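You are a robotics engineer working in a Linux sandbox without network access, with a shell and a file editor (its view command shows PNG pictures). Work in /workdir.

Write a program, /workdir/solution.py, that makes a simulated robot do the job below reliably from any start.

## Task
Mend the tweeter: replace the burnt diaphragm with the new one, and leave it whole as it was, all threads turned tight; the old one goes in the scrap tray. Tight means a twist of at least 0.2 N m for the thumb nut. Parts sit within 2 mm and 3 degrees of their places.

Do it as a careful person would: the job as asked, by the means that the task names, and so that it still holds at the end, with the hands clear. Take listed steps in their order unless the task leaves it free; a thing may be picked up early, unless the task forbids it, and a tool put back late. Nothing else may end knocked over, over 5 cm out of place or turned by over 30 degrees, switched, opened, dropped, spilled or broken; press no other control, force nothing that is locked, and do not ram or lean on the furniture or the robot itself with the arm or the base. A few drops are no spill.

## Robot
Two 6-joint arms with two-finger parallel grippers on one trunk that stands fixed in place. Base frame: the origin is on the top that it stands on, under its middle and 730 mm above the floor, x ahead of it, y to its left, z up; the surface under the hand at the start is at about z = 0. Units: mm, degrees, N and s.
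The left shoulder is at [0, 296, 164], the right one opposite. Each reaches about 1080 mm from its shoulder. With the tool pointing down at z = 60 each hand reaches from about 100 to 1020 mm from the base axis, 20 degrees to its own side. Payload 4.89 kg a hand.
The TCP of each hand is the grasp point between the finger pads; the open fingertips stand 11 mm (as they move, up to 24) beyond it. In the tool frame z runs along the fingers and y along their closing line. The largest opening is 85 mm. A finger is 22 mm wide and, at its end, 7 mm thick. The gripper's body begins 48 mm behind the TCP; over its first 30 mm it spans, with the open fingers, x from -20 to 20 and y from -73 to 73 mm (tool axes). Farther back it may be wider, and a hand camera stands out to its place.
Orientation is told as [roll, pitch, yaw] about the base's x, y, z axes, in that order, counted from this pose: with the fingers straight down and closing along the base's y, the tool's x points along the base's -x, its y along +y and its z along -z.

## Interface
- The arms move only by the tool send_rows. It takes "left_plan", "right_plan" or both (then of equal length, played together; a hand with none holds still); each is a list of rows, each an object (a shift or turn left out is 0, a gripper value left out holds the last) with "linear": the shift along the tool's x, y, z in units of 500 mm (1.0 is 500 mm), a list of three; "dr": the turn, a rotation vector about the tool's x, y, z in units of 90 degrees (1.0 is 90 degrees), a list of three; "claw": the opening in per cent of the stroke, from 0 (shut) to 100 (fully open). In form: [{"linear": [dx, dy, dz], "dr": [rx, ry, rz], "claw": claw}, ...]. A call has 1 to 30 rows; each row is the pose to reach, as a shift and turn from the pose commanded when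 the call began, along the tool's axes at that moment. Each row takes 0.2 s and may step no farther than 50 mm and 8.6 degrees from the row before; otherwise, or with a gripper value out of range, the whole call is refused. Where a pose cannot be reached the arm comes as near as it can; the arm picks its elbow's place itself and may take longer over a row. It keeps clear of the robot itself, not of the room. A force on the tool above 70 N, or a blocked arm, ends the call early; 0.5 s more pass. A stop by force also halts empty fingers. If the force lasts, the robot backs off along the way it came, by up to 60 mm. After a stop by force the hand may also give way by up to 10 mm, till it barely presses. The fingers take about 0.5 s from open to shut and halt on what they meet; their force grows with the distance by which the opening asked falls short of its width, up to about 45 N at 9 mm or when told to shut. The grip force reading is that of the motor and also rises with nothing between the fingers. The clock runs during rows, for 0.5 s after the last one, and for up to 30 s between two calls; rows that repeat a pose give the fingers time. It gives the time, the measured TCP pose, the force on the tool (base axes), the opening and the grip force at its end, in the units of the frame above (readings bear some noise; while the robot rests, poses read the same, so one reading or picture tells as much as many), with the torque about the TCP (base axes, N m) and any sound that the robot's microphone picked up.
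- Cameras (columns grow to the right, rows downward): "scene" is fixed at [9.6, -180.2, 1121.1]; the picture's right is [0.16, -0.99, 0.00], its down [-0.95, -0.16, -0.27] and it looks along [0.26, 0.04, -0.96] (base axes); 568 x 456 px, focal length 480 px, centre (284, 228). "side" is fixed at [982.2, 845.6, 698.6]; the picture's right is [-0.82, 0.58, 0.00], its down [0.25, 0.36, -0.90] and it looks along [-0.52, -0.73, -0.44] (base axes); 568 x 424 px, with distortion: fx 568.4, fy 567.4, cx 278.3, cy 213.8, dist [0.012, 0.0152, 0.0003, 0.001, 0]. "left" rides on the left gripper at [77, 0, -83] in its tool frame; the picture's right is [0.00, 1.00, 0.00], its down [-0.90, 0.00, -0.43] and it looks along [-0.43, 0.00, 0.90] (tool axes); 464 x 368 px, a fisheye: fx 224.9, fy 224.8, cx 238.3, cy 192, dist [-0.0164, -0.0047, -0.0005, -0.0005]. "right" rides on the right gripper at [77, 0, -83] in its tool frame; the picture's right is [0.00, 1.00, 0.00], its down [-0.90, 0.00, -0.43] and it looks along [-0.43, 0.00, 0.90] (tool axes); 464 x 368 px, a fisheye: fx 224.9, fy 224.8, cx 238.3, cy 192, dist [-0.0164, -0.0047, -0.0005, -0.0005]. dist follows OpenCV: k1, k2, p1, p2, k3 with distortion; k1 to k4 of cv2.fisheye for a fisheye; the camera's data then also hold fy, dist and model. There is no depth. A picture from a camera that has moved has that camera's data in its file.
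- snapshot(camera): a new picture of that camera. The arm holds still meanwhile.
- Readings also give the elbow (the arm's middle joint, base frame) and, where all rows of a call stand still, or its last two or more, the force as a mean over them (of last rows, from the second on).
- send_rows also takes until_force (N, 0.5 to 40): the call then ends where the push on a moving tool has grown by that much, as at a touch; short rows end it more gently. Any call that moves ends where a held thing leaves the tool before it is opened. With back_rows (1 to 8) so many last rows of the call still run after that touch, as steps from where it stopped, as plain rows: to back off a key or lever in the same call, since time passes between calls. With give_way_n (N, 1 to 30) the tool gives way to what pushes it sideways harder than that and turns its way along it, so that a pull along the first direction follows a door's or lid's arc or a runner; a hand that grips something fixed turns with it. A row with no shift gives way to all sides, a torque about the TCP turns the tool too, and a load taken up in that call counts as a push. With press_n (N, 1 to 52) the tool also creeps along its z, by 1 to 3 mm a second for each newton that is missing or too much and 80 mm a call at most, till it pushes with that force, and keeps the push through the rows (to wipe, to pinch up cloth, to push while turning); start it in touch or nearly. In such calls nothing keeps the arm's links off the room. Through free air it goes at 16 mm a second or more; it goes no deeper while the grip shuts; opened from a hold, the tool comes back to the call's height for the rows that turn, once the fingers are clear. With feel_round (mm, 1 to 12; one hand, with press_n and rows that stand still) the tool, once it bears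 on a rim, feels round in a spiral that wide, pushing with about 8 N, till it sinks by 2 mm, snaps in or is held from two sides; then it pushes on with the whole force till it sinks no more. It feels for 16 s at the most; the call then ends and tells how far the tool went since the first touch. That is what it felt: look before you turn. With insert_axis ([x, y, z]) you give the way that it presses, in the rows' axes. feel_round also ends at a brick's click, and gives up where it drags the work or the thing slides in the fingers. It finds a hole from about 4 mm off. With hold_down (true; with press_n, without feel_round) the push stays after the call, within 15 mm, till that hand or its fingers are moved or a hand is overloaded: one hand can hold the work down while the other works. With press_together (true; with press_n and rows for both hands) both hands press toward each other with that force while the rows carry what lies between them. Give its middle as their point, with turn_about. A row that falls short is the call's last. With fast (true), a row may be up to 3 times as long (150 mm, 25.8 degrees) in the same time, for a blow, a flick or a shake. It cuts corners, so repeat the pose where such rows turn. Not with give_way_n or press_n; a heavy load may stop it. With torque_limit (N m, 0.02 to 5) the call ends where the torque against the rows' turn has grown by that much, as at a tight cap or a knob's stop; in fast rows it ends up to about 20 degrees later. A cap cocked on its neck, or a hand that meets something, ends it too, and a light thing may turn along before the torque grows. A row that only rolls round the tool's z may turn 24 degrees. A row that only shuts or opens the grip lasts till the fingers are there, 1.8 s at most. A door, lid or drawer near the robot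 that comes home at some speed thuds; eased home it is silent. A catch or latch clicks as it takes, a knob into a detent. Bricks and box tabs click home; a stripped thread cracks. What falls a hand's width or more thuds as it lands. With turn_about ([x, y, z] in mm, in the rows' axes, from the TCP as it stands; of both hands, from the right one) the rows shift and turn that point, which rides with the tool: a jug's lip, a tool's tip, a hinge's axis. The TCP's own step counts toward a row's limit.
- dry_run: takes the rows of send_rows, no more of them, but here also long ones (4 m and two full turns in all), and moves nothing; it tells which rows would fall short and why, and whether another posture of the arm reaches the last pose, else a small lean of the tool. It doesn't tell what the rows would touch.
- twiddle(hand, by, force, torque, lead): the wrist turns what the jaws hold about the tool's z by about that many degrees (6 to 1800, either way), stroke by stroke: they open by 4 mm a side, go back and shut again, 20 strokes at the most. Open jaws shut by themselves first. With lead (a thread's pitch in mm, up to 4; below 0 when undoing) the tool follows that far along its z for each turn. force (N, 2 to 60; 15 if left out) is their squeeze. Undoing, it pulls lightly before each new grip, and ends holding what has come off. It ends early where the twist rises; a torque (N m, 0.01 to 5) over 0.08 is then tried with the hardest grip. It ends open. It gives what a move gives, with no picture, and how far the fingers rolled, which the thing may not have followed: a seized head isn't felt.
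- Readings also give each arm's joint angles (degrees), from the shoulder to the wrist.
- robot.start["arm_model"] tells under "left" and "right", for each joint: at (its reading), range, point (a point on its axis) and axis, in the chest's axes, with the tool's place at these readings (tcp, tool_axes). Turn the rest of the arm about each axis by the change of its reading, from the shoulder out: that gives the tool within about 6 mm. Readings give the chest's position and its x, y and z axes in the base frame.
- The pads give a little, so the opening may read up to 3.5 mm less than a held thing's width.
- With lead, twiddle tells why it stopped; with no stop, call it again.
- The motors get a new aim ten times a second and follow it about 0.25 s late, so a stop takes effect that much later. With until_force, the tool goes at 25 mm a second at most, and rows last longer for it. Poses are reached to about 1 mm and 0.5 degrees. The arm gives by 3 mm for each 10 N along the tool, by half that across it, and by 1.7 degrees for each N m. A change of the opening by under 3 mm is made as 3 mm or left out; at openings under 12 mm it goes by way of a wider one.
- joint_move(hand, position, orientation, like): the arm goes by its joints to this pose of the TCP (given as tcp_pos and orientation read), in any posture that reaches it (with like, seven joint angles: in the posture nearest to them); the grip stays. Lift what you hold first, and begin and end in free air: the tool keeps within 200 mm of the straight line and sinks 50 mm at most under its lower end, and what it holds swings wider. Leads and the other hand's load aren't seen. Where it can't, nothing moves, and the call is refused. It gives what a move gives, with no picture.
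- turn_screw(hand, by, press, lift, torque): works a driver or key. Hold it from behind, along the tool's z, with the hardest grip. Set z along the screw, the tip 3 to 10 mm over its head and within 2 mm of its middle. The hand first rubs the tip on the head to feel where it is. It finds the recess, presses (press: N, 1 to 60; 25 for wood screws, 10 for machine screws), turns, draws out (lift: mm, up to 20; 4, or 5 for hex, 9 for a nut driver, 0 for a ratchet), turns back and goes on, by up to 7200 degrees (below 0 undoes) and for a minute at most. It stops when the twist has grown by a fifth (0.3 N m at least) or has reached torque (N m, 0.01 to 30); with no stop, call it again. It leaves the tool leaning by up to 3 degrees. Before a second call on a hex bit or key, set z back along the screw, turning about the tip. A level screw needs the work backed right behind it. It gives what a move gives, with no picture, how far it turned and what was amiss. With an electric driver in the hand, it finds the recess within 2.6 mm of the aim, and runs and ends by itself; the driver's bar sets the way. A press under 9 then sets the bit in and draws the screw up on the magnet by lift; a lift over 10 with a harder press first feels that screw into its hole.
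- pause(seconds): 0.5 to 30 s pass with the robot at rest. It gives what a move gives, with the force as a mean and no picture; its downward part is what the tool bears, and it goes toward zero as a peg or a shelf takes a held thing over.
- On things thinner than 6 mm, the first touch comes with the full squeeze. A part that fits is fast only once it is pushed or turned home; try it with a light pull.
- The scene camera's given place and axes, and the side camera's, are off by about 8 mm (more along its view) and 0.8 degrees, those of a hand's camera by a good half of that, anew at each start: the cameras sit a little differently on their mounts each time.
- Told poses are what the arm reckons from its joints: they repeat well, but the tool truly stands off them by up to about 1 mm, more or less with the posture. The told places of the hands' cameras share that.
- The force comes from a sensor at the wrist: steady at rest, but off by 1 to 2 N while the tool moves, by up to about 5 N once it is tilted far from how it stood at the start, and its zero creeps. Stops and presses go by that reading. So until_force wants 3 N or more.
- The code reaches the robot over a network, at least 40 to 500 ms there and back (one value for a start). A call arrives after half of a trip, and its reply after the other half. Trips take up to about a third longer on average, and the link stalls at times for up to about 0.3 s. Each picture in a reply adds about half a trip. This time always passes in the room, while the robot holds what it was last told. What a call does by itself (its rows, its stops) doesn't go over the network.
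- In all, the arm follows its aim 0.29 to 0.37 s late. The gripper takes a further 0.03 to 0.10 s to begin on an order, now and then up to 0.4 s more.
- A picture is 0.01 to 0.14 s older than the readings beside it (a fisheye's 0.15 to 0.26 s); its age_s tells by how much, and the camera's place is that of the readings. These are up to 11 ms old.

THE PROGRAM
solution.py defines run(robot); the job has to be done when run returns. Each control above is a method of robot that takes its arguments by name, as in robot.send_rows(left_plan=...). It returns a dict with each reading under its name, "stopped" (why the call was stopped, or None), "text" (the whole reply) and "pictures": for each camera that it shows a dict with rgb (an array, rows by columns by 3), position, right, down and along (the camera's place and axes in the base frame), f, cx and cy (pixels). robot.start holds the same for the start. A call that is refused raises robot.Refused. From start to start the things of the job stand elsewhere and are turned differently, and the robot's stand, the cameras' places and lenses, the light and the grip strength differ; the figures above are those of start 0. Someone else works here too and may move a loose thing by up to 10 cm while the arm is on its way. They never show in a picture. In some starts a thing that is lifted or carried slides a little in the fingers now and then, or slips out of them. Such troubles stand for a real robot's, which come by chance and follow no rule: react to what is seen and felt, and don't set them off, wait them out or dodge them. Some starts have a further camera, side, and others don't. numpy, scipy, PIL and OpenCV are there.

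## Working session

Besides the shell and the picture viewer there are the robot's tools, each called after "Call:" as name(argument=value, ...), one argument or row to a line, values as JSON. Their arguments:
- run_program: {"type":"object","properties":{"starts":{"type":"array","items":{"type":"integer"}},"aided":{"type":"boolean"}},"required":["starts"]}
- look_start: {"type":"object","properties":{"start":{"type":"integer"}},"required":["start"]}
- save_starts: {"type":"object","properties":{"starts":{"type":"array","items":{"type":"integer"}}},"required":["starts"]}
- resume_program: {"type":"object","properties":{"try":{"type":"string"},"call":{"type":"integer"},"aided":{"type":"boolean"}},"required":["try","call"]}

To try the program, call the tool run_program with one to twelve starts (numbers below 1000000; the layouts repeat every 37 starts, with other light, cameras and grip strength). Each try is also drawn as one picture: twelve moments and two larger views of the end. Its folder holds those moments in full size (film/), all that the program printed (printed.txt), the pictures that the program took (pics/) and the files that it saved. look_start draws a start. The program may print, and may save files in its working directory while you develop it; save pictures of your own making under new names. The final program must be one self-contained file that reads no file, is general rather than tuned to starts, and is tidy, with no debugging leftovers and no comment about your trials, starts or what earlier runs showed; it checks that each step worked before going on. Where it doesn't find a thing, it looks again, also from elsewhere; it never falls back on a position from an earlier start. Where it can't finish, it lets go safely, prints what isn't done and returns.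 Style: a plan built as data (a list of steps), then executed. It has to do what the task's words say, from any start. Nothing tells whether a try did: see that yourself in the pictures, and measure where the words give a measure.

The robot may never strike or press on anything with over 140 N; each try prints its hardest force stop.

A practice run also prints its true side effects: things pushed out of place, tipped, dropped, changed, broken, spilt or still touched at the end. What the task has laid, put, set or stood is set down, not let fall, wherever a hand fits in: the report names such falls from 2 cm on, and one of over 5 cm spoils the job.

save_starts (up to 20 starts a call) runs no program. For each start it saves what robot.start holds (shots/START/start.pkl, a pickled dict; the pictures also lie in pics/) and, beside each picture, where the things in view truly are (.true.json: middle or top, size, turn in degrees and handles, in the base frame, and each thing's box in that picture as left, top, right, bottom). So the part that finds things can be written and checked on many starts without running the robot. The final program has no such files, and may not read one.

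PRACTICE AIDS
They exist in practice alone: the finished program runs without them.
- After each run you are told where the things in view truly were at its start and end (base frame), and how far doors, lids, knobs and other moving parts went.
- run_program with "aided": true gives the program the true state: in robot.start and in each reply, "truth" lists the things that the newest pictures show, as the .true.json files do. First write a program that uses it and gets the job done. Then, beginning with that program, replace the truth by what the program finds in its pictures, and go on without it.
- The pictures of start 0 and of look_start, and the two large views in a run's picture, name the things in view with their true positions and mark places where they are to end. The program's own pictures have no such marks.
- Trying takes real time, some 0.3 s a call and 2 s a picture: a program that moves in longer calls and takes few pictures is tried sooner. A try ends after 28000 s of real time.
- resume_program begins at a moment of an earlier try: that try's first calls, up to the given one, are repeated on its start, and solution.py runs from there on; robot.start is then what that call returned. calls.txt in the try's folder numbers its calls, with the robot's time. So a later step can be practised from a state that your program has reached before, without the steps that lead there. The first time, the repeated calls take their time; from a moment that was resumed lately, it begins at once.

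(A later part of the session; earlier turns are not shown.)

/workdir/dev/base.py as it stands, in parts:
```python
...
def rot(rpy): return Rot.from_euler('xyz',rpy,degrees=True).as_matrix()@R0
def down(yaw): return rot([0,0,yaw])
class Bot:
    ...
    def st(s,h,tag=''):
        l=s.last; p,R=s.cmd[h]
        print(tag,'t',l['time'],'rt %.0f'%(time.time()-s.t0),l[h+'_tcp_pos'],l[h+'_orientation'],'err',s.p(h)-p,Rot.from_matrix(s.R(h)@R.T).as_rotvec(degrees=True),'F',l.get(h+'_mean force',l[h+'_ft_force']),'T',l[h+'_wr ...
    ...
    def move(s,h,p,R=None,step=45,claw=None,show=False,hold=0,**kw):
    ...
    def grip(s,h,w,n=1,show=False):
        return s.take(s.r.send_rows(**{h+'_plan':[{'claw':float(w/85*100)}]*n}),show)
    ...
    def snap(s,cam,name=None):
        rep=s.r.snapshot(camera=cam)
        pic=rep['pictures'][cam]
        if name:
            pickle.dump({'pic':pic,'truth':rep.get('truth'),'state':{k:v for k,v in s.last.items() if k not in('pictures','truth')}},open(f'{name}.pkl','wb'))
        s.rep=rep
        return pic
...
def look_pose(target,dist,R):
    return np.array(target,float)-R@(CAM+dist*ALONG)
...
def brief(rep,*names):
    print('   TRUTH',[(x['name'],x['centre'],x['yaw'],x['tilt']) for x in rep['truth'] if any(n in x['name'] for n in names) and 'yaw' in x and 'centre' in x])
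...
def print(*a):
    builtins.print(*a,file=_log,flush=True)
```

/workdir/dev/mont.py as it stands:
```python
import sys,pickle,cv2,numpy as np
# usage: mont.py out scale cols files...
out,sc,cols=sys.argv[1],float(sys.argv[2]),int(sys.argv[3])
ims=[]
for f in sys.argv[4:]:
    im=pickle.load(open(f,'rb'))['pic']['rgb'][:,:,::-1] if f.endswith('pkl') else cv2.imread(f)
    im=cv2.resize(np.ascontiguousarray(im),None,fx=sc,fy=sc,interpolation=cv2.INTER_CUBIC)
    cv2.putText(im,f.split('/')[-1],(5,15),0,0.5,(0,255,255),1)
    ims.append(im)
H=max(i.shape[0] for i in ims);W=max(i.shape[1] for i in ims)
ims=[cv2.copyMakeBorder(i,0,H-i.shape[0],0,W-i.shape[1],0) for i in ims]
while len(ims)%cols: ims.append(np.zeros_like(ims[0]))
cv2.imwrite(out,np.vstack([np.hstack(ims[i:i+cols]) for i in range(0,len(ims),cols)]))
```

```bash
cd /workdir; R=runs/008_start0; grep -v rolled $R/log.txt | cut -c1-1200; python3 dev/mont.py v/a.png 2 2 $R/cover0.pkl $R/cover4.pkl $R/in0.pkl $R/in1.pkl $R/in2.pkl $R/in3.pkl
```

```text
above t 84.0 rt 15 [339.5, 60.4, 52.5] [0.1, 0.0, -37.3] err [-0.5  0.4  0.5] [ 0.27 -0.02 -0.1 ] F [0.3, 0.2, -0.3] T [-0.03, 0.0, 0.05] w 25.7 gf 21.8 J6 -2.2  
time: 86.1
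left_tcp_pos: [339.9, 60.3, 43.7]
left_orientation: [0.1, 0.0, -37.3]
left_ft_force: [0.4, 0.2, 1.5]
left_wrist_torque: [-0.06, 0.0, 0.03]
left_grip_width: 25.7
left_finger_force: 21.7
left_joint angles: [35.1, 10.6, 0.0, 128.4, 139.0, 90.1, -2.2]
left joints allow a turn about the tool's z of: [170.0, -170.0]
stopped in row 7 (left hand): the force on the tool changed by as much as was asked; the commanded pose now lies on the row's line, as far along as the tool got
down t 86.1 rt 18 [339.9, 60.3, 43.7] [0.1, 0.0, -37.3] err [0. 0. 0.] [0. 0. 0.] F [0.4, 0.2, 1.5] T [-0.06, 0.0, 0.03] w 25.7 gf 21.7 J6 -2.2 stopped in row 7 (left hand): the force on the tool changed by as much as was asked; the commanded pose now lies on the row's line, as far along as the tool got 
open t 87.3 rt 19 [339.9, 60.3, 43.6] [0.1, 0.0, -37.3] err [ 0.   0.  -0.1] [0. 0. 0.] F [0.1, 0.2, 0.79] T [-0.07, -0.03, 0.03] w 40.3 gf 0.0 J6 -2.2  
   TRUTH [('thumb nut', [340.0, 60.0, 17.0], -164.0, 0), ('thumb nut', [200.0, -66.0, 96.0], -108.0, 0), ('thumb nut', [175.0, -142.0, 96.0], -108.0, 0)]
at nut t 95.2 rt 30 [200.2, -66.0, 123.5] [0.0, -0.1, 141.5] err [0.2 0.  0.5] [-0.02  0.14  0.2 ] F [0.1, 0.0, 0.7] T [-0.04, -0.02, 0.04] w 36.3 gf 0.1 J6 -160.0  
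pull t 158.2 rt 182 [200.1, -66.2, 131.3] [0.0, -0.1, 101.6] err [ 0.11 -0.19  0.08] [0.02 0.08 0.3 ] F [0.01, -0.07, -0.57] T [-0.03, -0.04, 0.02] w 26.1 gf 21.9 J6 160.1  
lift t 159.3 rt 184 [200.2, -66.1, 167.2] [0.0, -0.1, 101.6] err [ 0.21 -0.09  0.98] [0.02 0.08 0.3 ] F [0.6, 0.0, -0.4] T [0.0, 0.06, 0.02] w 26.1 gf 22.1 J6 160.1  
above t 164.6 rt 194 [399.7, 60.0, 51.9] [0.1, 0.0, -38.6] err [-0.3  0.  -0.1] [-0.  -0.   0.2] F [-0.1, -0.2, -0.2] T [0.01, -0.02, 0.03] w 26.1 gf 22.1 J6 -7.6  
time: 166.7
left_tcp_pos: [399.4, 60.2, 44.2]
left_orientation: [0.1, 0.0, -38.6]
left_ft_force: [0.2, 0.0, 0.7]
left_wrist_torque: [-0.03, 0.02, 0.07]
left_grip_width: 26.1
left_finger_force: 21.8
left_joint angles: [31.0, 15.1, 0.0, 122.2, 137.3, 90.1, -7.6]
left joints allow a turn about the tool's z of: [160.0, -180.0]
stopped in row 7 (left hand): the force on the tool changed by as much as was asked; the commanded pose now lies on the row's line, as far along as the tool got
down t 166.7 rt 197 [399.4, 60.2, 44.2] [0.1, 0.0, -38.6] err [0. 0. 0.] [0. 0. 0.] F [0.2, 0.0, 0.7] T [-0.03, 0.02, 0.07] w 26.1 gf 21.8 J6 -7.6 stopped in row 7 (left hand): the force on the tool changed by as much as was asked; the commanded pose now lies on the row's line, as far along as the tool got 
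open t 167.8 rt 199 [399.3, 60.2, 44.1] [0.1, 0.0, -38.6] err [-0.1  0.  -0.1] [0. 0. 0.] F [0.2, 0.03, 0.48] T [-0.06, -0.01, 0.07] w 40.9 gf 0.0 J6 -7.6  
   TRUTH [('thumb nut', [340.0, 60.0, 17.0], -164.0, 0), ('thumb nut', [399.0, 60.0, 17.0], -169.0, 0), ('thumb nut', [175.0, -142.0, 96.0], -108.0, 0)]
at nut t 175.6 rt 208 [175.3, -141.9, 123.8] [0.0, -0.1, 134.9] err [0.3 0.1 0.8] [-0.01  0.13 -0.1 ] F [0.1, -0.2, 0.0] T [0.0, -0.01, 0.03] w 35.6 gf 0.1 J6 -160.2  
pull t 236.8 rt 346 [172.2, -142.8, 128.7] [0.1, -1.3, 32.9] err [-2.79 -0.79 -2.52] [  1.24  -0.41 -62.1 ] F [5.89, 3.52, -4.31] T [0.11, -0.1, -0.01] w 25.7 gf 22.4 J6 98.7  
pull t 248.5 rt 377 [171.8, -143.3, 129.7] [-0.1, -1.4, 33.0] err [-3.19 -1.29 -2.41] [  1.24  -0.64 -62.  ] F [5.79, 3.25, -3.98] T [0.2, -0.08, 0.01] w 25.7 gf 22.2 J6 99.0  
pull t 260.3 rt 407 [169.4, -145.1, 132.1] [-0.2, -1.4, 32.8] err [-5.59 -3.09 -0.9 ] [  1.19  -0.74 -62.2 ] F [2.13, 0.42, -0.95] T [-0.09, -0.04, -0.01] w 25.7 gf 22.3 J6 98.9  
lift t 261.4 rt 410 [168.1, -144.8, 167.8] [0.0, -1.3, 32.8] err [-6.89 -2.79 -0.2 ] [  1.19  -0.5  -62.2 ] F [0.2, -0.3, -0.4] T [0.01, 0.05, 0.0] w 25.7 gf 22.1 J6 99.0  
above t 266.7 rt 422 [481.4, -301.6, 54.7] [1.0, -0.4, -46.1] err [  21.4 -361.6    2.7] [  0.87  -0.58 -62.09] F [0.0, 0.0, -0.3] T [-0.02, -0.01, 0.05] w 25.7 gf 22.3 J6 4.7  
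time: 268.9
left_tcp_pos: [481.7, -301.9, 45.8]
left_orientation: [1.0, -0.3, -46.1]
left_ft_force: [0.6, -0.3, 0.8]
left_wrist_torque: [-0.03, 0.06, 0.04]
left_grip_width: 25.7
left_finger_force: 22.2
left_joint angles: [50.8, 55.6, 0.0, 51.7, 107.6, 91.0, 4.7]
left joints allow a turn about the tool's z of: [180.0, -170.0]
stopped in row 7 (left hand): the force on the tool changed by as much as was asked; the commanded pose now lies on the row's line, as far along as the tool got
down t 268.9 rt 431 [481.7, -301.9, 45.8] [1.0, -0.3, -46.1] err [0. 0. 0.] [0. 0. 0.] F [0.6, -0.3, 0.8] T [-0.03, 0.06, 0.04] w 25.7 gf 22.2 J6 4.7 stopped in row 7 (left hand): the force on the tool changed by as much as was asked; the commanded pose now lies on the row's line, as far along as the tool got 
open t 270.1 rt 434 [481.7, -301.9, 45.8] [1.0, -0.3, -46.1] err [0. 0. 0.] [0. 0. 0.] F [0.46, -0.12, 0.28] T [-0.04, 0.09, 0.03] w 40.3 gf 0.0 J6 4.7  
   TRUTH [('thumb nut', [340.0, 60.0, 17.0], -164.0, 0), ('thumb nut', [399.0, 60.0, 17.0], -169.0, 0), ('thumb nut', [484.0, -302.0, 17.0], 80.0, 0)]
   TRUTH [('tweeter magnet', [207.0, -115.0, 45.0], -111.0, 0), ('back cover', [207.0, -115.0, 73.0], -111.0, 0)]
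cover at t 278.7 rt 448 [210.1, -111.2, 103.8] [0.1, 0.1, -17.9] err [ 0.1 -0.2 -0.2] [0.13 0.06 0.1 ] F [0.3, 0.1, 0.5] T [-0.05, 0.04, 0.04] w 60.4 gf 0.0 J6 42.3  
cover grip t 280.7 rt 453 [209.4, -112.6, 105.0] [-0.4, 0.1, -18.0] err [-0.6 -1.6  1. ] [-0.35  0.22  0.  ] F [-1.76, -5.33, 2.79] T [-0.2, 0.06, 0.04] w 45.9 gf 44.4 J6 42.2  
cover up t 282.6 rt 458 [209.5, -112.1, 111.5] [-0.5, 0.1, -18.0] err [-0.5 -1.1 -2.5] [-0.44  0.25  0.  ] F [-0.97, -7.37, -4.61] T [-0.34, 0.02, 0.03] w 45.9 gf 44.6 J6 42.2  
[{'name': 'tweeter magnet', 'centre': [207.0, -113.0, 45.0], 'size': [127.0, 127.0, 89.0], 'yaw': -111.0, 'tilt': 0, 'foot_top_z': [0.0, 89.0]}, {'name': 'diaphragm', 'centre': [395.0, 188.0, 15.0], 'size': [58.0, 58.0, 23.0], 'yaw': -91.0, 'tilt': 0, 'foot_top_z': [4.0, 27.0]}, {'name': 'back cover', 'centre': [208.0, -112.0, 80.0], 'size': [120.0, 120.0, 49.0], 'yaw': -112.0, 'tilt': 0, 'foot_top_z': [55.0, 104.0]}, {'name': 'thumb nut', 'centre': [340.0, 60.0, 17.0], 'size': [26.0, 26.0, 34.0], 'yaw': -164.0, 'tilt': 0, 'foot_top_z': [0.0, 34.0]}, {'name': 'thumb nut', 'centre': [399.0, 60.0, 17.0], 'size': [26.0, 26.0, 34.0], 'yaw': -169.0, 'tilt': 0, 'foot_top_z': [0.0, 34.0]}, {'name': 'thumb nut', 'centre': [484.0, -302.0, 17.0], 'size': [26.0, 26.0, 34.0], 'yaw': 80.0, 'tilt': 0, 'foot_top_z': [0.0, 34.0]}, {'name': 'scrap', 'top': [216.0, 189.0, 4.0], 'size': [124.0, 124.0], 'yaw': -53.0}, {'name': 'duster', 'centre': [411.0, -269.0, 17.0], 'corners': [[502.0, -215.0, 1.0], [413.0, -174.0, 10.0], [309.0, -325.0, 10.0], [393.0, -364.0, 2.0]], 'top_z': 50.0, 'own_corners': [[502.0, -215.0, 1.0], [447.0, -264.0, 1.0], [425.0, -354.0, 2.0], [422.0, -280.0, 49.0]], 'lies_open':
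cover up t 285.7 rt 464 [209.9, -110.5, 163.5] [0.0, 0.2, -18.0] err [-0.1  0.5 -0.5] [0.06 0.19 0.  ] F [0.29, 0.08, -1.83] T [-0.06, 0.03, -0.01] w 45.9 gf 44.3 J6 42.1  
[{'name': 'tweeter magnet', 'centre': [207.0, -113.0, 45.0], 'size': [127.0, 127.0, 89.0], 'yaw': -111.0, 'tilt': 0, 'foot_top_z': [0.0, 89.0]}, {'name': 'diaphragm', 'centre': [395.0, 188.0, 15.0], 'size': [58.0, 58.0, 23.0], 'yaw': -91.0, 'tilt': 0, 'foot_top_z': [4.0, 27.0]}, {'name': 'clamp ring', 'centre': [207.0, -113.0, 67.0], 'size': [58.0, 58.0, 14.0], 'yaw': -111.0, 'tilt': 0, 'foot_top_z': [60.0, 74.0]}, {'name': 'back cover', 'centre': [208.0, -110.0, 132.0], 'size': [120.0, 120.0, 49.0], 'yaw': -112.0, 'tilt': 0, 'foot_top_z': [106.0, 157.0]}, {'name': 'thumb nut', 'centre': [340.0, 60.0, 17.0], 'size': [26.0, 26.0, 34.0], 'yaw': -164.0, 'tilt': 0, 'foot_top_z': [0.0, 34.0]}, {'name': 'thumb nut', 'centre': [399.0, 60.0, 17.0], 'size': [26.0, 26.0, 34.0], 'yaw': -169.0, 'tilt': 0, 'foot_top_z': [0.0, 34.0]}, {'name': 'thumb nut', 'centre': [484.0, -302.0, 17.0], 'size': [26.0, 26.0, 34.0], 'yaw': 80.0, 'tilt': 0, 'foot_top_z': [0.0, 34.0]}, {'name': 'burnt diaphragm', 'centre': [208.0, -113.0, 59.0], 'size': [58.0, 58.0, 23.0], 'yaw': -111.0, 'tilt': 0, 'foot_top_z': [48.0, 71.0]}, {'name': 'scrap', 'top': [216.0, 189.0, 4.0], 'size': [124.0, 124.0], 'yaw': -53.0}, {'n
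STOPPED stopped in row 7 (left hand): the force on the tool changed by as much as was asked; the commanded pose now lies on the row's line, as far along as the tool got
cover down t 291.1 rt 474 [400.3, -69.9, 57.2] [0.1, 0.0, -18.0] err [0. 0. 0.] [0. 0. 0.] F [0.5, 0.0, -1.2] T [-0.04, 0.07, 0.04] w 45.9 gf 44.6 J6 24.3 stopped in row 7 (left hand): the force on the tool changed by as much as was asked; the commanded pose now lies on the row's line, as far along as the tool got 
[{'name': 'tweeter magnet', 'centre': [207.0, -113.0, 45.0], 'size': [127.0, 127.0, 89.0], 'yaw': -111.0, 'tilt': 0, 'foot_top_z': [0.0, 89.0]}, {'name': 'diaphragm', 'centre': [395.0, 188.0, 15.0], 'size': [58.0, 58.0, 23.0], 'yaw': -91.0, 'tilt': 0, 'foot_top_z': [4.0, 27.0]}, {'name': 'clamp ring', 'centre': [207.0, -113.0, 67.0], 'size': [58.0, 58.0, 14.0], 'yaw': -111.0, 'tilt': 0, 'foot_top_z': [60.0, 74.0]}, {'name': 'back cover', 'centre': [399.0, -70.0, 25.0], 'size': [120.0, 120.0, 49.0], 'yaw': -112.0, 'tilt': 0, 'foot_top_z': [0.0, 49.0]}, {'name': 'thumb nut', 'centre': [340.0, 60.0, 17.0], 'size': [26.0, 26.0, 34.0], 'yaw': -164.0, 'tilt': 0, 'foot_top_z': [0.0, 34.0]}, {'name': 'thumb nut', 'centre': [399.0, 60.0, 17.0], 'size': [26.0, 26.0, 34.0], 'yaw': -169.0, 'tilt': 0, 'foot_top_z': [0.0, 34.0]}, {'name': 'thumb nut', 'centre': [484.0, -302.0, 17.0], 'size': [26.0, 26.0, 34.0], 'yaw': 80.0, 'tilt': 0, 'foot_top_z': [0.0, 34.0]}, {'name': 'burnt diaphragm', 'centre': [208.0, -113.0, 59.0], 'size': [58.0, 58.0, 23.0], 'yaw': -111.0, 'tilt': 0, 'foot_top_z': [48.0, 71.0]}, {'name': 'scrap', 'top': [216.0, 189.0, 4.0], 'size': [124.0, 124.0], 'yaw': -53.0}, {'name':
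 t 300.1 rt 487 [230.4, -53.9, 164.8] [0.1, -40.2, -110.0] err [-0.29  0.26 -0.06] [-0.21 -0.    0.06] F [0.5, -0.3, -0.2] T [-0.04, 0.05, -0.01] w 84.8 gf 0.1 J6 -69.5  
 t 301.2 rt 489 [230.6, -53.7, 124.8] [0.0, -40.1, -110.0] err [-0.09  0.46 -0.06] [-0.09  0.03 -0.  ] F [0.8, 0.1, -0.5] T [-0.12, 0.1, -0.01] w 84.8 gf 0.0 J6 -69.6  
```

View /workdir/v/a.png

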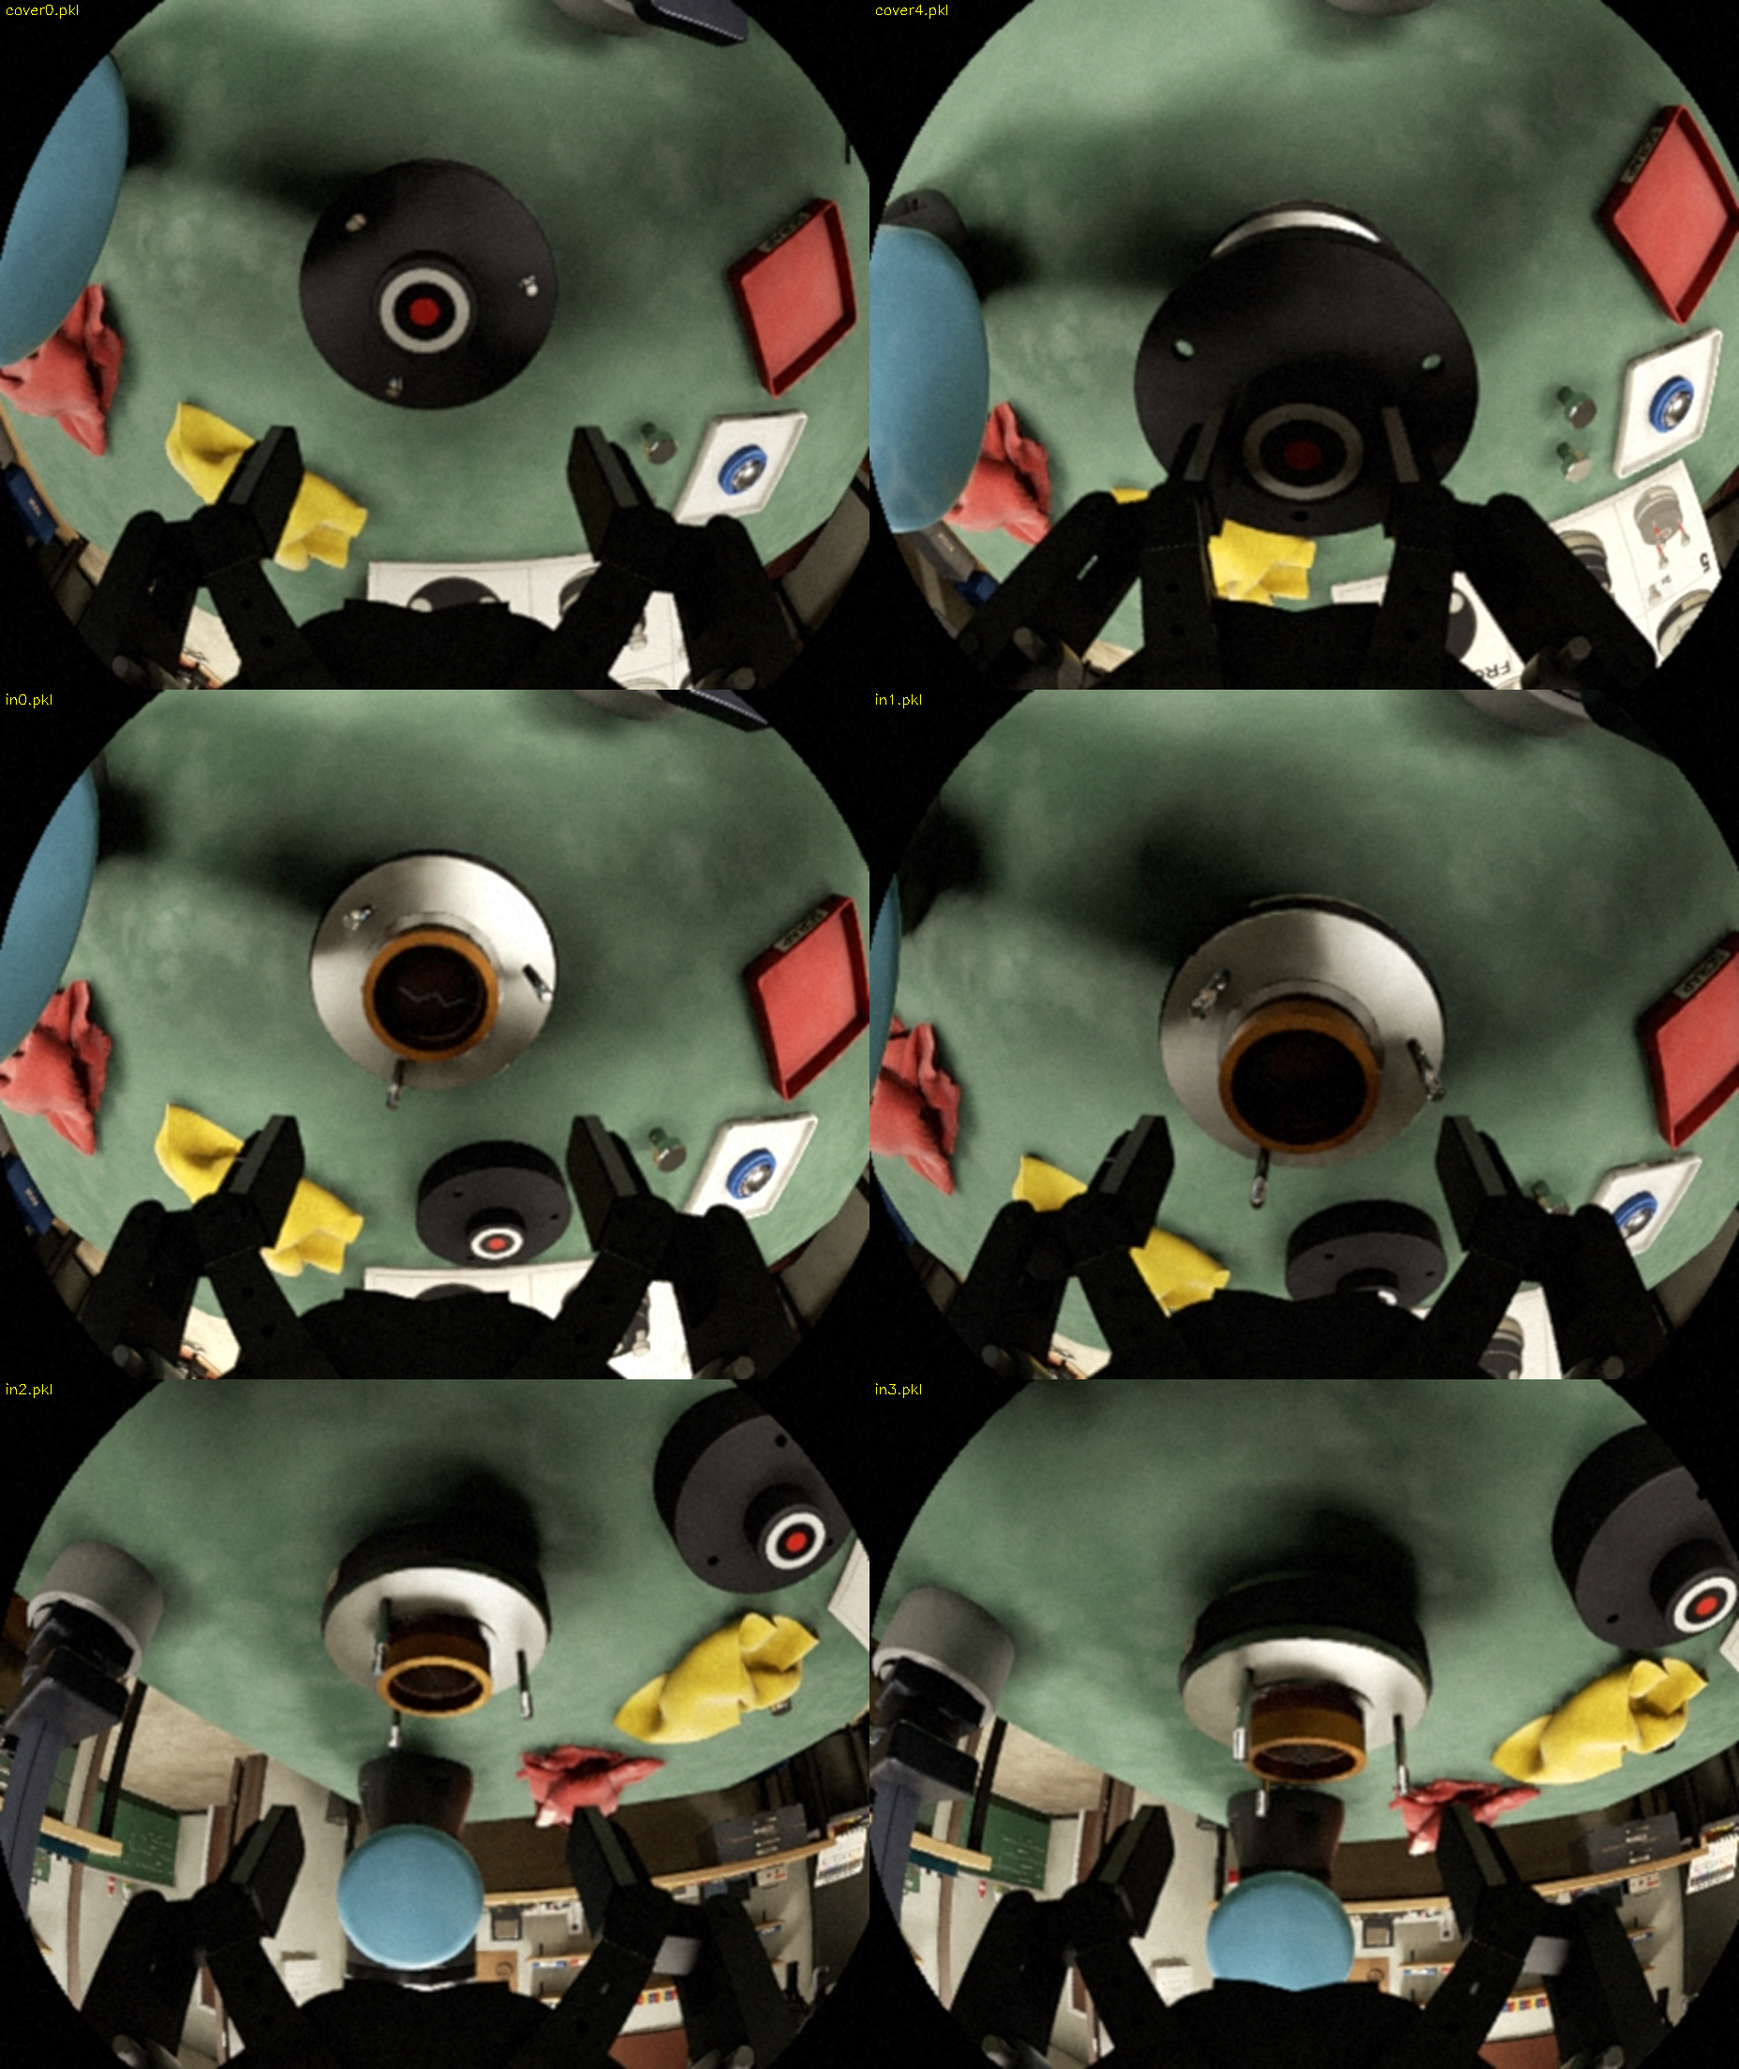

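```bash
cd /workdir; cat > dev/e7.py <<'E'
def dry(b,h,poses):
    p0,Ra=b.cmd[h]; out=[]
    for p,R in poses:
        d=Ra.T@(np.array(p,float)-p0); rv=Rot.from_matrix(Ra.T@R).as_rotvec(degrees=True)
        out.append({'linear':list(map(float,d/500)),'dr':list(map(float,rv/90))})
    try:
        t=time.time(); rep=b.r.dry_run(**{h+'_plan':out}); print('DRY',{k:v for k,v in rep.items() if k not in('truth','pictures')},time.time()-t)
    except b.r.Refused as e: print('refused',e)
def run(robot):
    b=Bot(robot)
    h='left'
    b.move(h,[250,-50,200],down(0))
    dry(b,h,[([175,-142,123],down(0))]+[([175,-142,123],down(y)) for y in range(15,120,15)])
    dry(b,h,[([x,0,123],down(0)) for x in (240,220,200,180,160,140,120,100,80)])
    dry(b,h,[([250,0,123],down(-90))]+[([x,0,123],down(-90)) for x in (240,220,200,180,160,140,120,100,80)])
    dry(b,h,[([250,0,123],down(-90)),([250,0,123],down(-178))]+[([x,0,123],down(-178)) for x in (240,220,200,180,160,140,120,100,80,60,40)])
    dry(b,h,[([260,0,123],down(0))])
    c=np.array([207.3,-113.0]); Y=down(-21)
    b.move(h,[*c,130],Y,claw=70); b.snap(h,'r0')
    b.move(h,[*c,82],Y,claw=70); b.snap(h,'r1')
    b.grip(h,52); b.st(h,'ring grip')
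    b.move(h,[*c,90],step=2,hold=2); b.st(h,'ring up'); b.move(h,[*c,130],step=10,hold=2); b.st(h,'ring up'); b.snap(h,'r2'); brief(b.rep,'ring','burnt','magnet')
    b.move(h,[260,30,130]); b.snap(h,'r3'); b.move(h,[260,30,30]); b.move(h,[260,30,15],step=2,until_force=3); b.st(h,'ring down'); b.grip(h,70); b.move(h,[260,30,70]); b.snap(h,'r4'); brief(b.rep,'ring','burnt','magnet')
    b.move(h,[260,30,140]); b.move(h,[*c,130]); b.snap(h,'o0')
    b.move(h,[*c,73]); b.snap(h,'o1'); b.grip(h,52); b.st(h,'old grip')
    b.move(h,[*c,76],step=1,hold=2); b.st(h,'old up');b.move(h,[*c,82],step=2,hold=2); b.st(h,'old up'); b.move(h,[*c,130],step=10,hold=2); b.st(h,'old up'); b.snap(h,'o2'); brief(b.rep,'ring','burnt','magnet')
    b.move(h,[216,189,130],down(-53)); b.snap(h,'o3'); b.move(h,[216,189,40]); b.move(h,[216,189,20],step=2,until_force=3); b.st(h,'old down'); b.grip(h,70); b.move(h,[216,189,130]); b.snap(h,'o4'); brief(b.rep,'ring','burnt','magnet')
    b.move(h,[230,-111,120],down(0),claw=85); b.snap(h,'seat0')
    b.move(h,[*c,105],Y,claw=85); b.snap(h,'seat1')
    R=Rot.from_euler('z',-80,degrees=True).as_matrix()@rot([0,-40,0])
    b.move(h,b.cmd[h][0]+[0,0,50])
    b.move(h,look_pose([*c,50],190,R)+[0,0,40],R); b.snap(h,'seat2')
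    b.move(h,look_pose([*c,50],190,R),R); b.snap(h,'seat3')
    b.move(h,[300,50,200],down(0))
    d=np.array([395,188])
    b.move(h,[*d,100],down(0),claw=70); b.move(h,[*d,29]); b.snap(h,'d0'); b.grip(h,52); b.st(h,'new grip'); b.move(h,[*d,130],hold=2); b.st(h,'new up'); b.snap(h,'d1'); brief(b.rep,'diaph')
    b.move(h,[*c,130],Y); b.snap(h,'d2'); b.move(h,[*c,90]); b.snap(h,'d3'); brief(b.rep,'diaph','magnet')
E
cat dev/base.py dev/e7.py > solution.py; tail -1 runs/008_start0/calls.txt
```

```text
171 305.0 s send_rows
```

Call:
resume_program(
  try="008_start0",
  call=171,
  aided=true,
)

```text
start 0: the program ran to its end; ended at 364 s after 58 calls; force stops 0; side effects: wh diaphragm is still touched; picture: runs/009_start0/film.png
truly, at the start (base frame, mm): tweeter magnet middle [210.0, -111.0, 45.0], turned -108.0 degrees; diaphragm middle [395.0, 188.0, 15.0], turned -91.0 degrees; back cover middle [210.0, -111.0, 73.0], turned -108.0 degrees; thumb nut middle [253.0, -126.0, 96.0], turned -108.0 degrees; thumb nut middle [200.0, -66.0, 96.0], turned -108.0 degrees; thumb nut middle [175.0, -142.0, 96.0], turned -108.0 degrees; scrap top [216.0, 189.0, 4.0], turned -53.0 degrees; tweeter leaflet middle [594.0, 27.0, 133.0], turned -89.0 degrees; white spares tray middle [395.0, 188.0, 8.0], turned -91.0 degrees; duster middle [411.0, -269.0, 17.0], its own corners [[500.0, -216.0, 1.0], [453.0, -267.0, 1.0], [425.0, -354.0, 2.0], [423.0, -280.0, 47.0]], 30% lying open; red band t-shirt middle [268.0, -488.0, 27.0], its own corners (two of the hem, then the upper outer ends) [[188.0, -450.0, 2.0], [296.0, -590.0, 2.0], [317.0, -529.0, 25.0], [260.0, -394.0, 1.0]], the middle of its top edge [347.0, -509.0, 2.0], 21% lying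 open
truly, at the end (base frame, mm): tweeter magnet middle [207.0, -113.0, 45.0], turned -111.0 degrees; diaphragm middle [209.0, -113.0, 76.0], turned -112.0 degrees; clamp ring middle [260.0, 30.0, 7.0], turned -111.0 degrees; back cover middle [399.0, -70.0, 25.0], turned -112.0 degrees; thumb nut middle [340.0, 60.0, 17.0], turned -164.0 degrees; thumb nut middle [399.0, 60.0, 17.0], turned -169.0 degrees; thumb nut middle [484.0, -302.0, 17.0], turned 80.0 degrees; burnt diaphragm middle [216.0, 189.0, 15.0], turned -143.0 degrees; scrap top [216.0, 189.0, 4.0], turned -53.0 degrees; duster middle [411.0, -269.0, 17.0], its own corners [[502.0, -215.0, 1.0], [447.0, -264.0, 1.0], [425.0, -354.0, 2.0], [422.0, -280.0, 49.0]], 30% lying open; scrap tray middle [216.0, 189.0, 12.0], turned -53.0 degrees; string wax stick middle [-35.0, 110.0, 28.0], turned 163.0 degrees; white spares tray middle [395.0, 188.0, 8.0], turned -91.0 degrees; red band t-shirt middle [268.0, -488.0, 27.0], its own corners (two of the hem, then the upper outer ends) [[188.0, -450.0, 2.0], [296.0, -590.0, 2.0], [317.0, -529.0, 25.0], [260.0, -394.0, 1.0]], the middle of its top edge [347.0, -509.0, 2.0], 21% lying open; tweeter leaflet middle [594.0, 27.0, 133.0], turned -89.0 degrees; hex key middle [65.0, 290.0, 3.0], turned -86.0 degrees
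```

```bash
cd /workdir; R=runs/009_start0; cut -c1-1500 $R/log.txt; python3 dev/mont.py v/a.png 1.5 3 $R/{r2,r4,o0,o2,o4,seat0,seat2,d1,d3}.pkl
```

```text
DRY {'stopped': None, 'text': 'left hand would fall short: row 4, 5, 6, 7, 8 (row 4: the arm would meet the other arm; short by 0.0 mm and 11.0 degrees; another posture of the arm reaches the last pose)', 'left hand would fall short': 'row 4, 5, 6, 7, 8 (row 4: the arm would meet the other arm; short by 0.0 mm and 11.0 degrees; another posture of the arm reaches the last pose)'} 0.2929658889770508
DRY {'stopped': None, 'text': "left hand would fall short: row 9 (row 9: the arm would meet the robot's body; short by 6.0 mm and 0.0 degrees; no clear posture reaches the last pose from here; it does with the tool turned by [-15.0, 0.0, 0.0] degrees about the base axes)", 'left hand would fall short': "row 9 (row 9: the arm would meet the robot's body; short by 6.0 mm and 0.0 degrees; no clear posture reaches the last pose from here; it does with the tool turned by [-15.0, 0.0, 0.0] degrees about the base axes)"} 0.21909284591674805
DRY {'stopped': None, 'text': 'every row is in reach', 'every row is in reach': ''} 0.21747374534606934
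DRY {'stopped': None, 'text': "left hand would fall short: row 13 (row 13: the arm would meet the robot's body; short by 7.0 mm and 0.0 degrees; no clear posture reaches the last pose from here; it does with the tool turned by [-11.0, 10.0, 0.0] degrees about the base axes)", 'left hand would fall short': "row 13 (row 13: the arm would meet the robot's body; short by 7.0 mm and 0.0 degrees; no clear posture reaches the last pose from here; it does with the tool turned by [-11.0, 10.0, 0.0] degrees about the base axes)"} 0.2869744300842285
DRY {'stopped': None, 'text': 'every row is in reach', 'every row is in reach': ''} 0.1759481430053711
ring grip t 310.4 rt 9 [206.8, -112.8, 81.7] [-0.1, 0.1, -21.1] err [-0.5  0.2 -0.3] [-0.06  0.13 -0.1 ] F [0.06, -0.16, 0.62] T [-0.04, -0.04, 0.06] w 58.1 gf 23.6 J6 39.4  
ring up t 312.3 rt 13 [207.0, -113.1, 89.8] [-0.1, 0.1, -21.1] err [-0.3 -0.1 -0.2] [-0.06  0.13 -0.1 ] F [0.27, -0.17, -0.64] T [-0.01, 0.04, -0.01] w 58.1 gf 23.3 J6 39.4  
ring up t 314.3 rt 17 [206.8, -112.6, 129.7] [-0.1, 0.1, -21.1] err [-0.5  0.4 -0.3] [-0.06  0.13 -0.1 ] F [0.23, -0.24, -0.26] T [0.01, 0.02, 0.0] w 58.1 gf 23.4 J6 39.4  
   TRUTH [('tweeter magnet', [207.0, -113.0, 45.0], -111.0, 0), ('clamp ring', [207.0, -113.0, 115.0], -111.0, 0), ('burnt diaphragm', [207.0, -113.0, 59.0], -111.0, 0), ('string wax stick', [-35.0, 110.0, 28.0], 163.0, 0)]
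STOPPED stopped in row 6 (left hand): the force on the tool changed by as much as was asked; the commanded pose now lies on the row's line, as far along as the tool got
ring down t 319.4 rt 27 [259.2, 30.1, 21.6] [-0.1, 0.1, -21.1] err [0. 0. 0.] [0. 0. 0.] F [0.7, -0.4, 0.8] T [-0.01, 0.06, 0.04] w 58.1 gf 23.3 J6 23.9 stopped in row 6 (left hand): the force on the tool changed by as much as was asked; the commanded pose now lies on the row's line, as far along as the tool got 
   TRUTH [('tweeter magnet', [207.0, -113.0, 45.0], -111.0, 0), ('clamp ring', [260.0, 30.0, 7.0], -111.0, 0), ('burnt diaphragm', [207.0, -113.0, 59.0], -111.0, 0), ('string wax stick', [-35.0, 110.0, 28.0], 163.0, 0)]
old grip t 327.2 rt 39 [207.7, -113.1, 73.9] [0.0, 0.1, -21.1] err [ 0.4 -0.1  0.9] [ 0.09 -0.04 -0.  ] F [0.1, 0.06, 0.85] T [-0.01, 0.04, 0.04] w 58.1 gf 21.1 J6 39.3  
old up t 329.0 rt 42 [207.7, -113.2, 75.8] [-0.1, 0.1, -21.1] err [ 0.4 -0.2 -0.2] [0. 0. 0.] F [0.16, -0.22, -0.37] T [-0.02, 0.0, 0.04] w 58.1 gf 20.9 J6 39.3  
old up t 330.7 rt 45 [207.7, -113.0, 82.5] [-0.1, 0.1, -21.1] err [0.4 0.  0.5] [0. 0. 0.] F [-0.04, 0.0, -0.55] T [-0.01, -0.01, 0.03] w 58.1 gf 20.4 J6 39.3  
old up t 332.9 rt 49 [207.7, -113.1, 130.1] [-0.1, 0.1, -21.1] err [ 0.4 -0.1  0.1] [0. 0. 0.] F [0.4, 0.12, -0.36] T [-0.06, 0.03, 0.01] w 58.1 gf 20.7 J6 39.3  
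   TRUTH [('tweeter magnet', [207.0, -113.0, 45.0], -111.0, 0), ('clamp ring', [260.0, 30.0, 7.0], -111.0, 0), ('burnt diaphragm', [207.0, -113.0, 116.0], -111.0, 0), ('string wax stick', [-35.0, 110.0, 28.0], 163.0, 0)]
STOPPED stopped in row 7 (left hand): the force on the tool changed by as much as was asked; the commanded pose now lies on the row's line, as far along as the tool got
old down t 338.8 rt 60 [215.8, 188.8, 29.5] [-0.1, -0.1, -53.0] err [0. 0. 0.] [0. 0. 0.] F [0.3, 0.0, 0.3] T [-0.07, 0.0, 0.05] w 58.1 gf 20.4 J6 -25.8 stopped in row 7 (left hand): the force on the tool changed by as much as was asked; the commanded pose now lies on the row's line, as far along as the tool got 
   TRUTH [('tweeter magnet', [207.0, -113.0, 45.0], -111.0, 0), ('clamp ring', [260.0, 30.0, 7.0], -111.0, 0), ('burnt diaphragm', [216.0, 189.0, 15.0], -143.0, 0), ('string wax stick', [-35.0, 110.0, 28.0], 163.0, 0)]
new grip t 357.6 rt 87 [394.5, 188.3, 29.5] [0.2, 0.1, 0.1] err [-0.5  0.3  0.5] [0.2 0.1 0.1] F [0.12, 0.06, 0.61] T [-0.01, 0.02, 0.04] w 58.1 gf 19.3 J6 15.7  
new up t 359.4 rt 90 [395.2, 188.5, 130.0] [0.2, 0.1, 0.1] err [0.2 0.5 0. ] [0.2 0.1 0.1] F [-0.26, 0.08, -0.09] T [-0.03, 0.05, 0.02] w 58.1 gf 19.2 J6 15.6  
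   TRUTH [('diaphragm', [396.0, 188.0, 116.0], -91.0, 0), ('burnt diaphragm', [216.0, 189.0, 15.0], -143.0, 0)]
   TRUTH [('tweeter magnet', [207.0, -113.0, 45.0], -111.0, 0), ('diaphragm', [209.0, -113.0, 76.0], -112.0, 0), ('burnt diaphragm', [216.0, 189.0, 15.0], -143.0, 0)]
```

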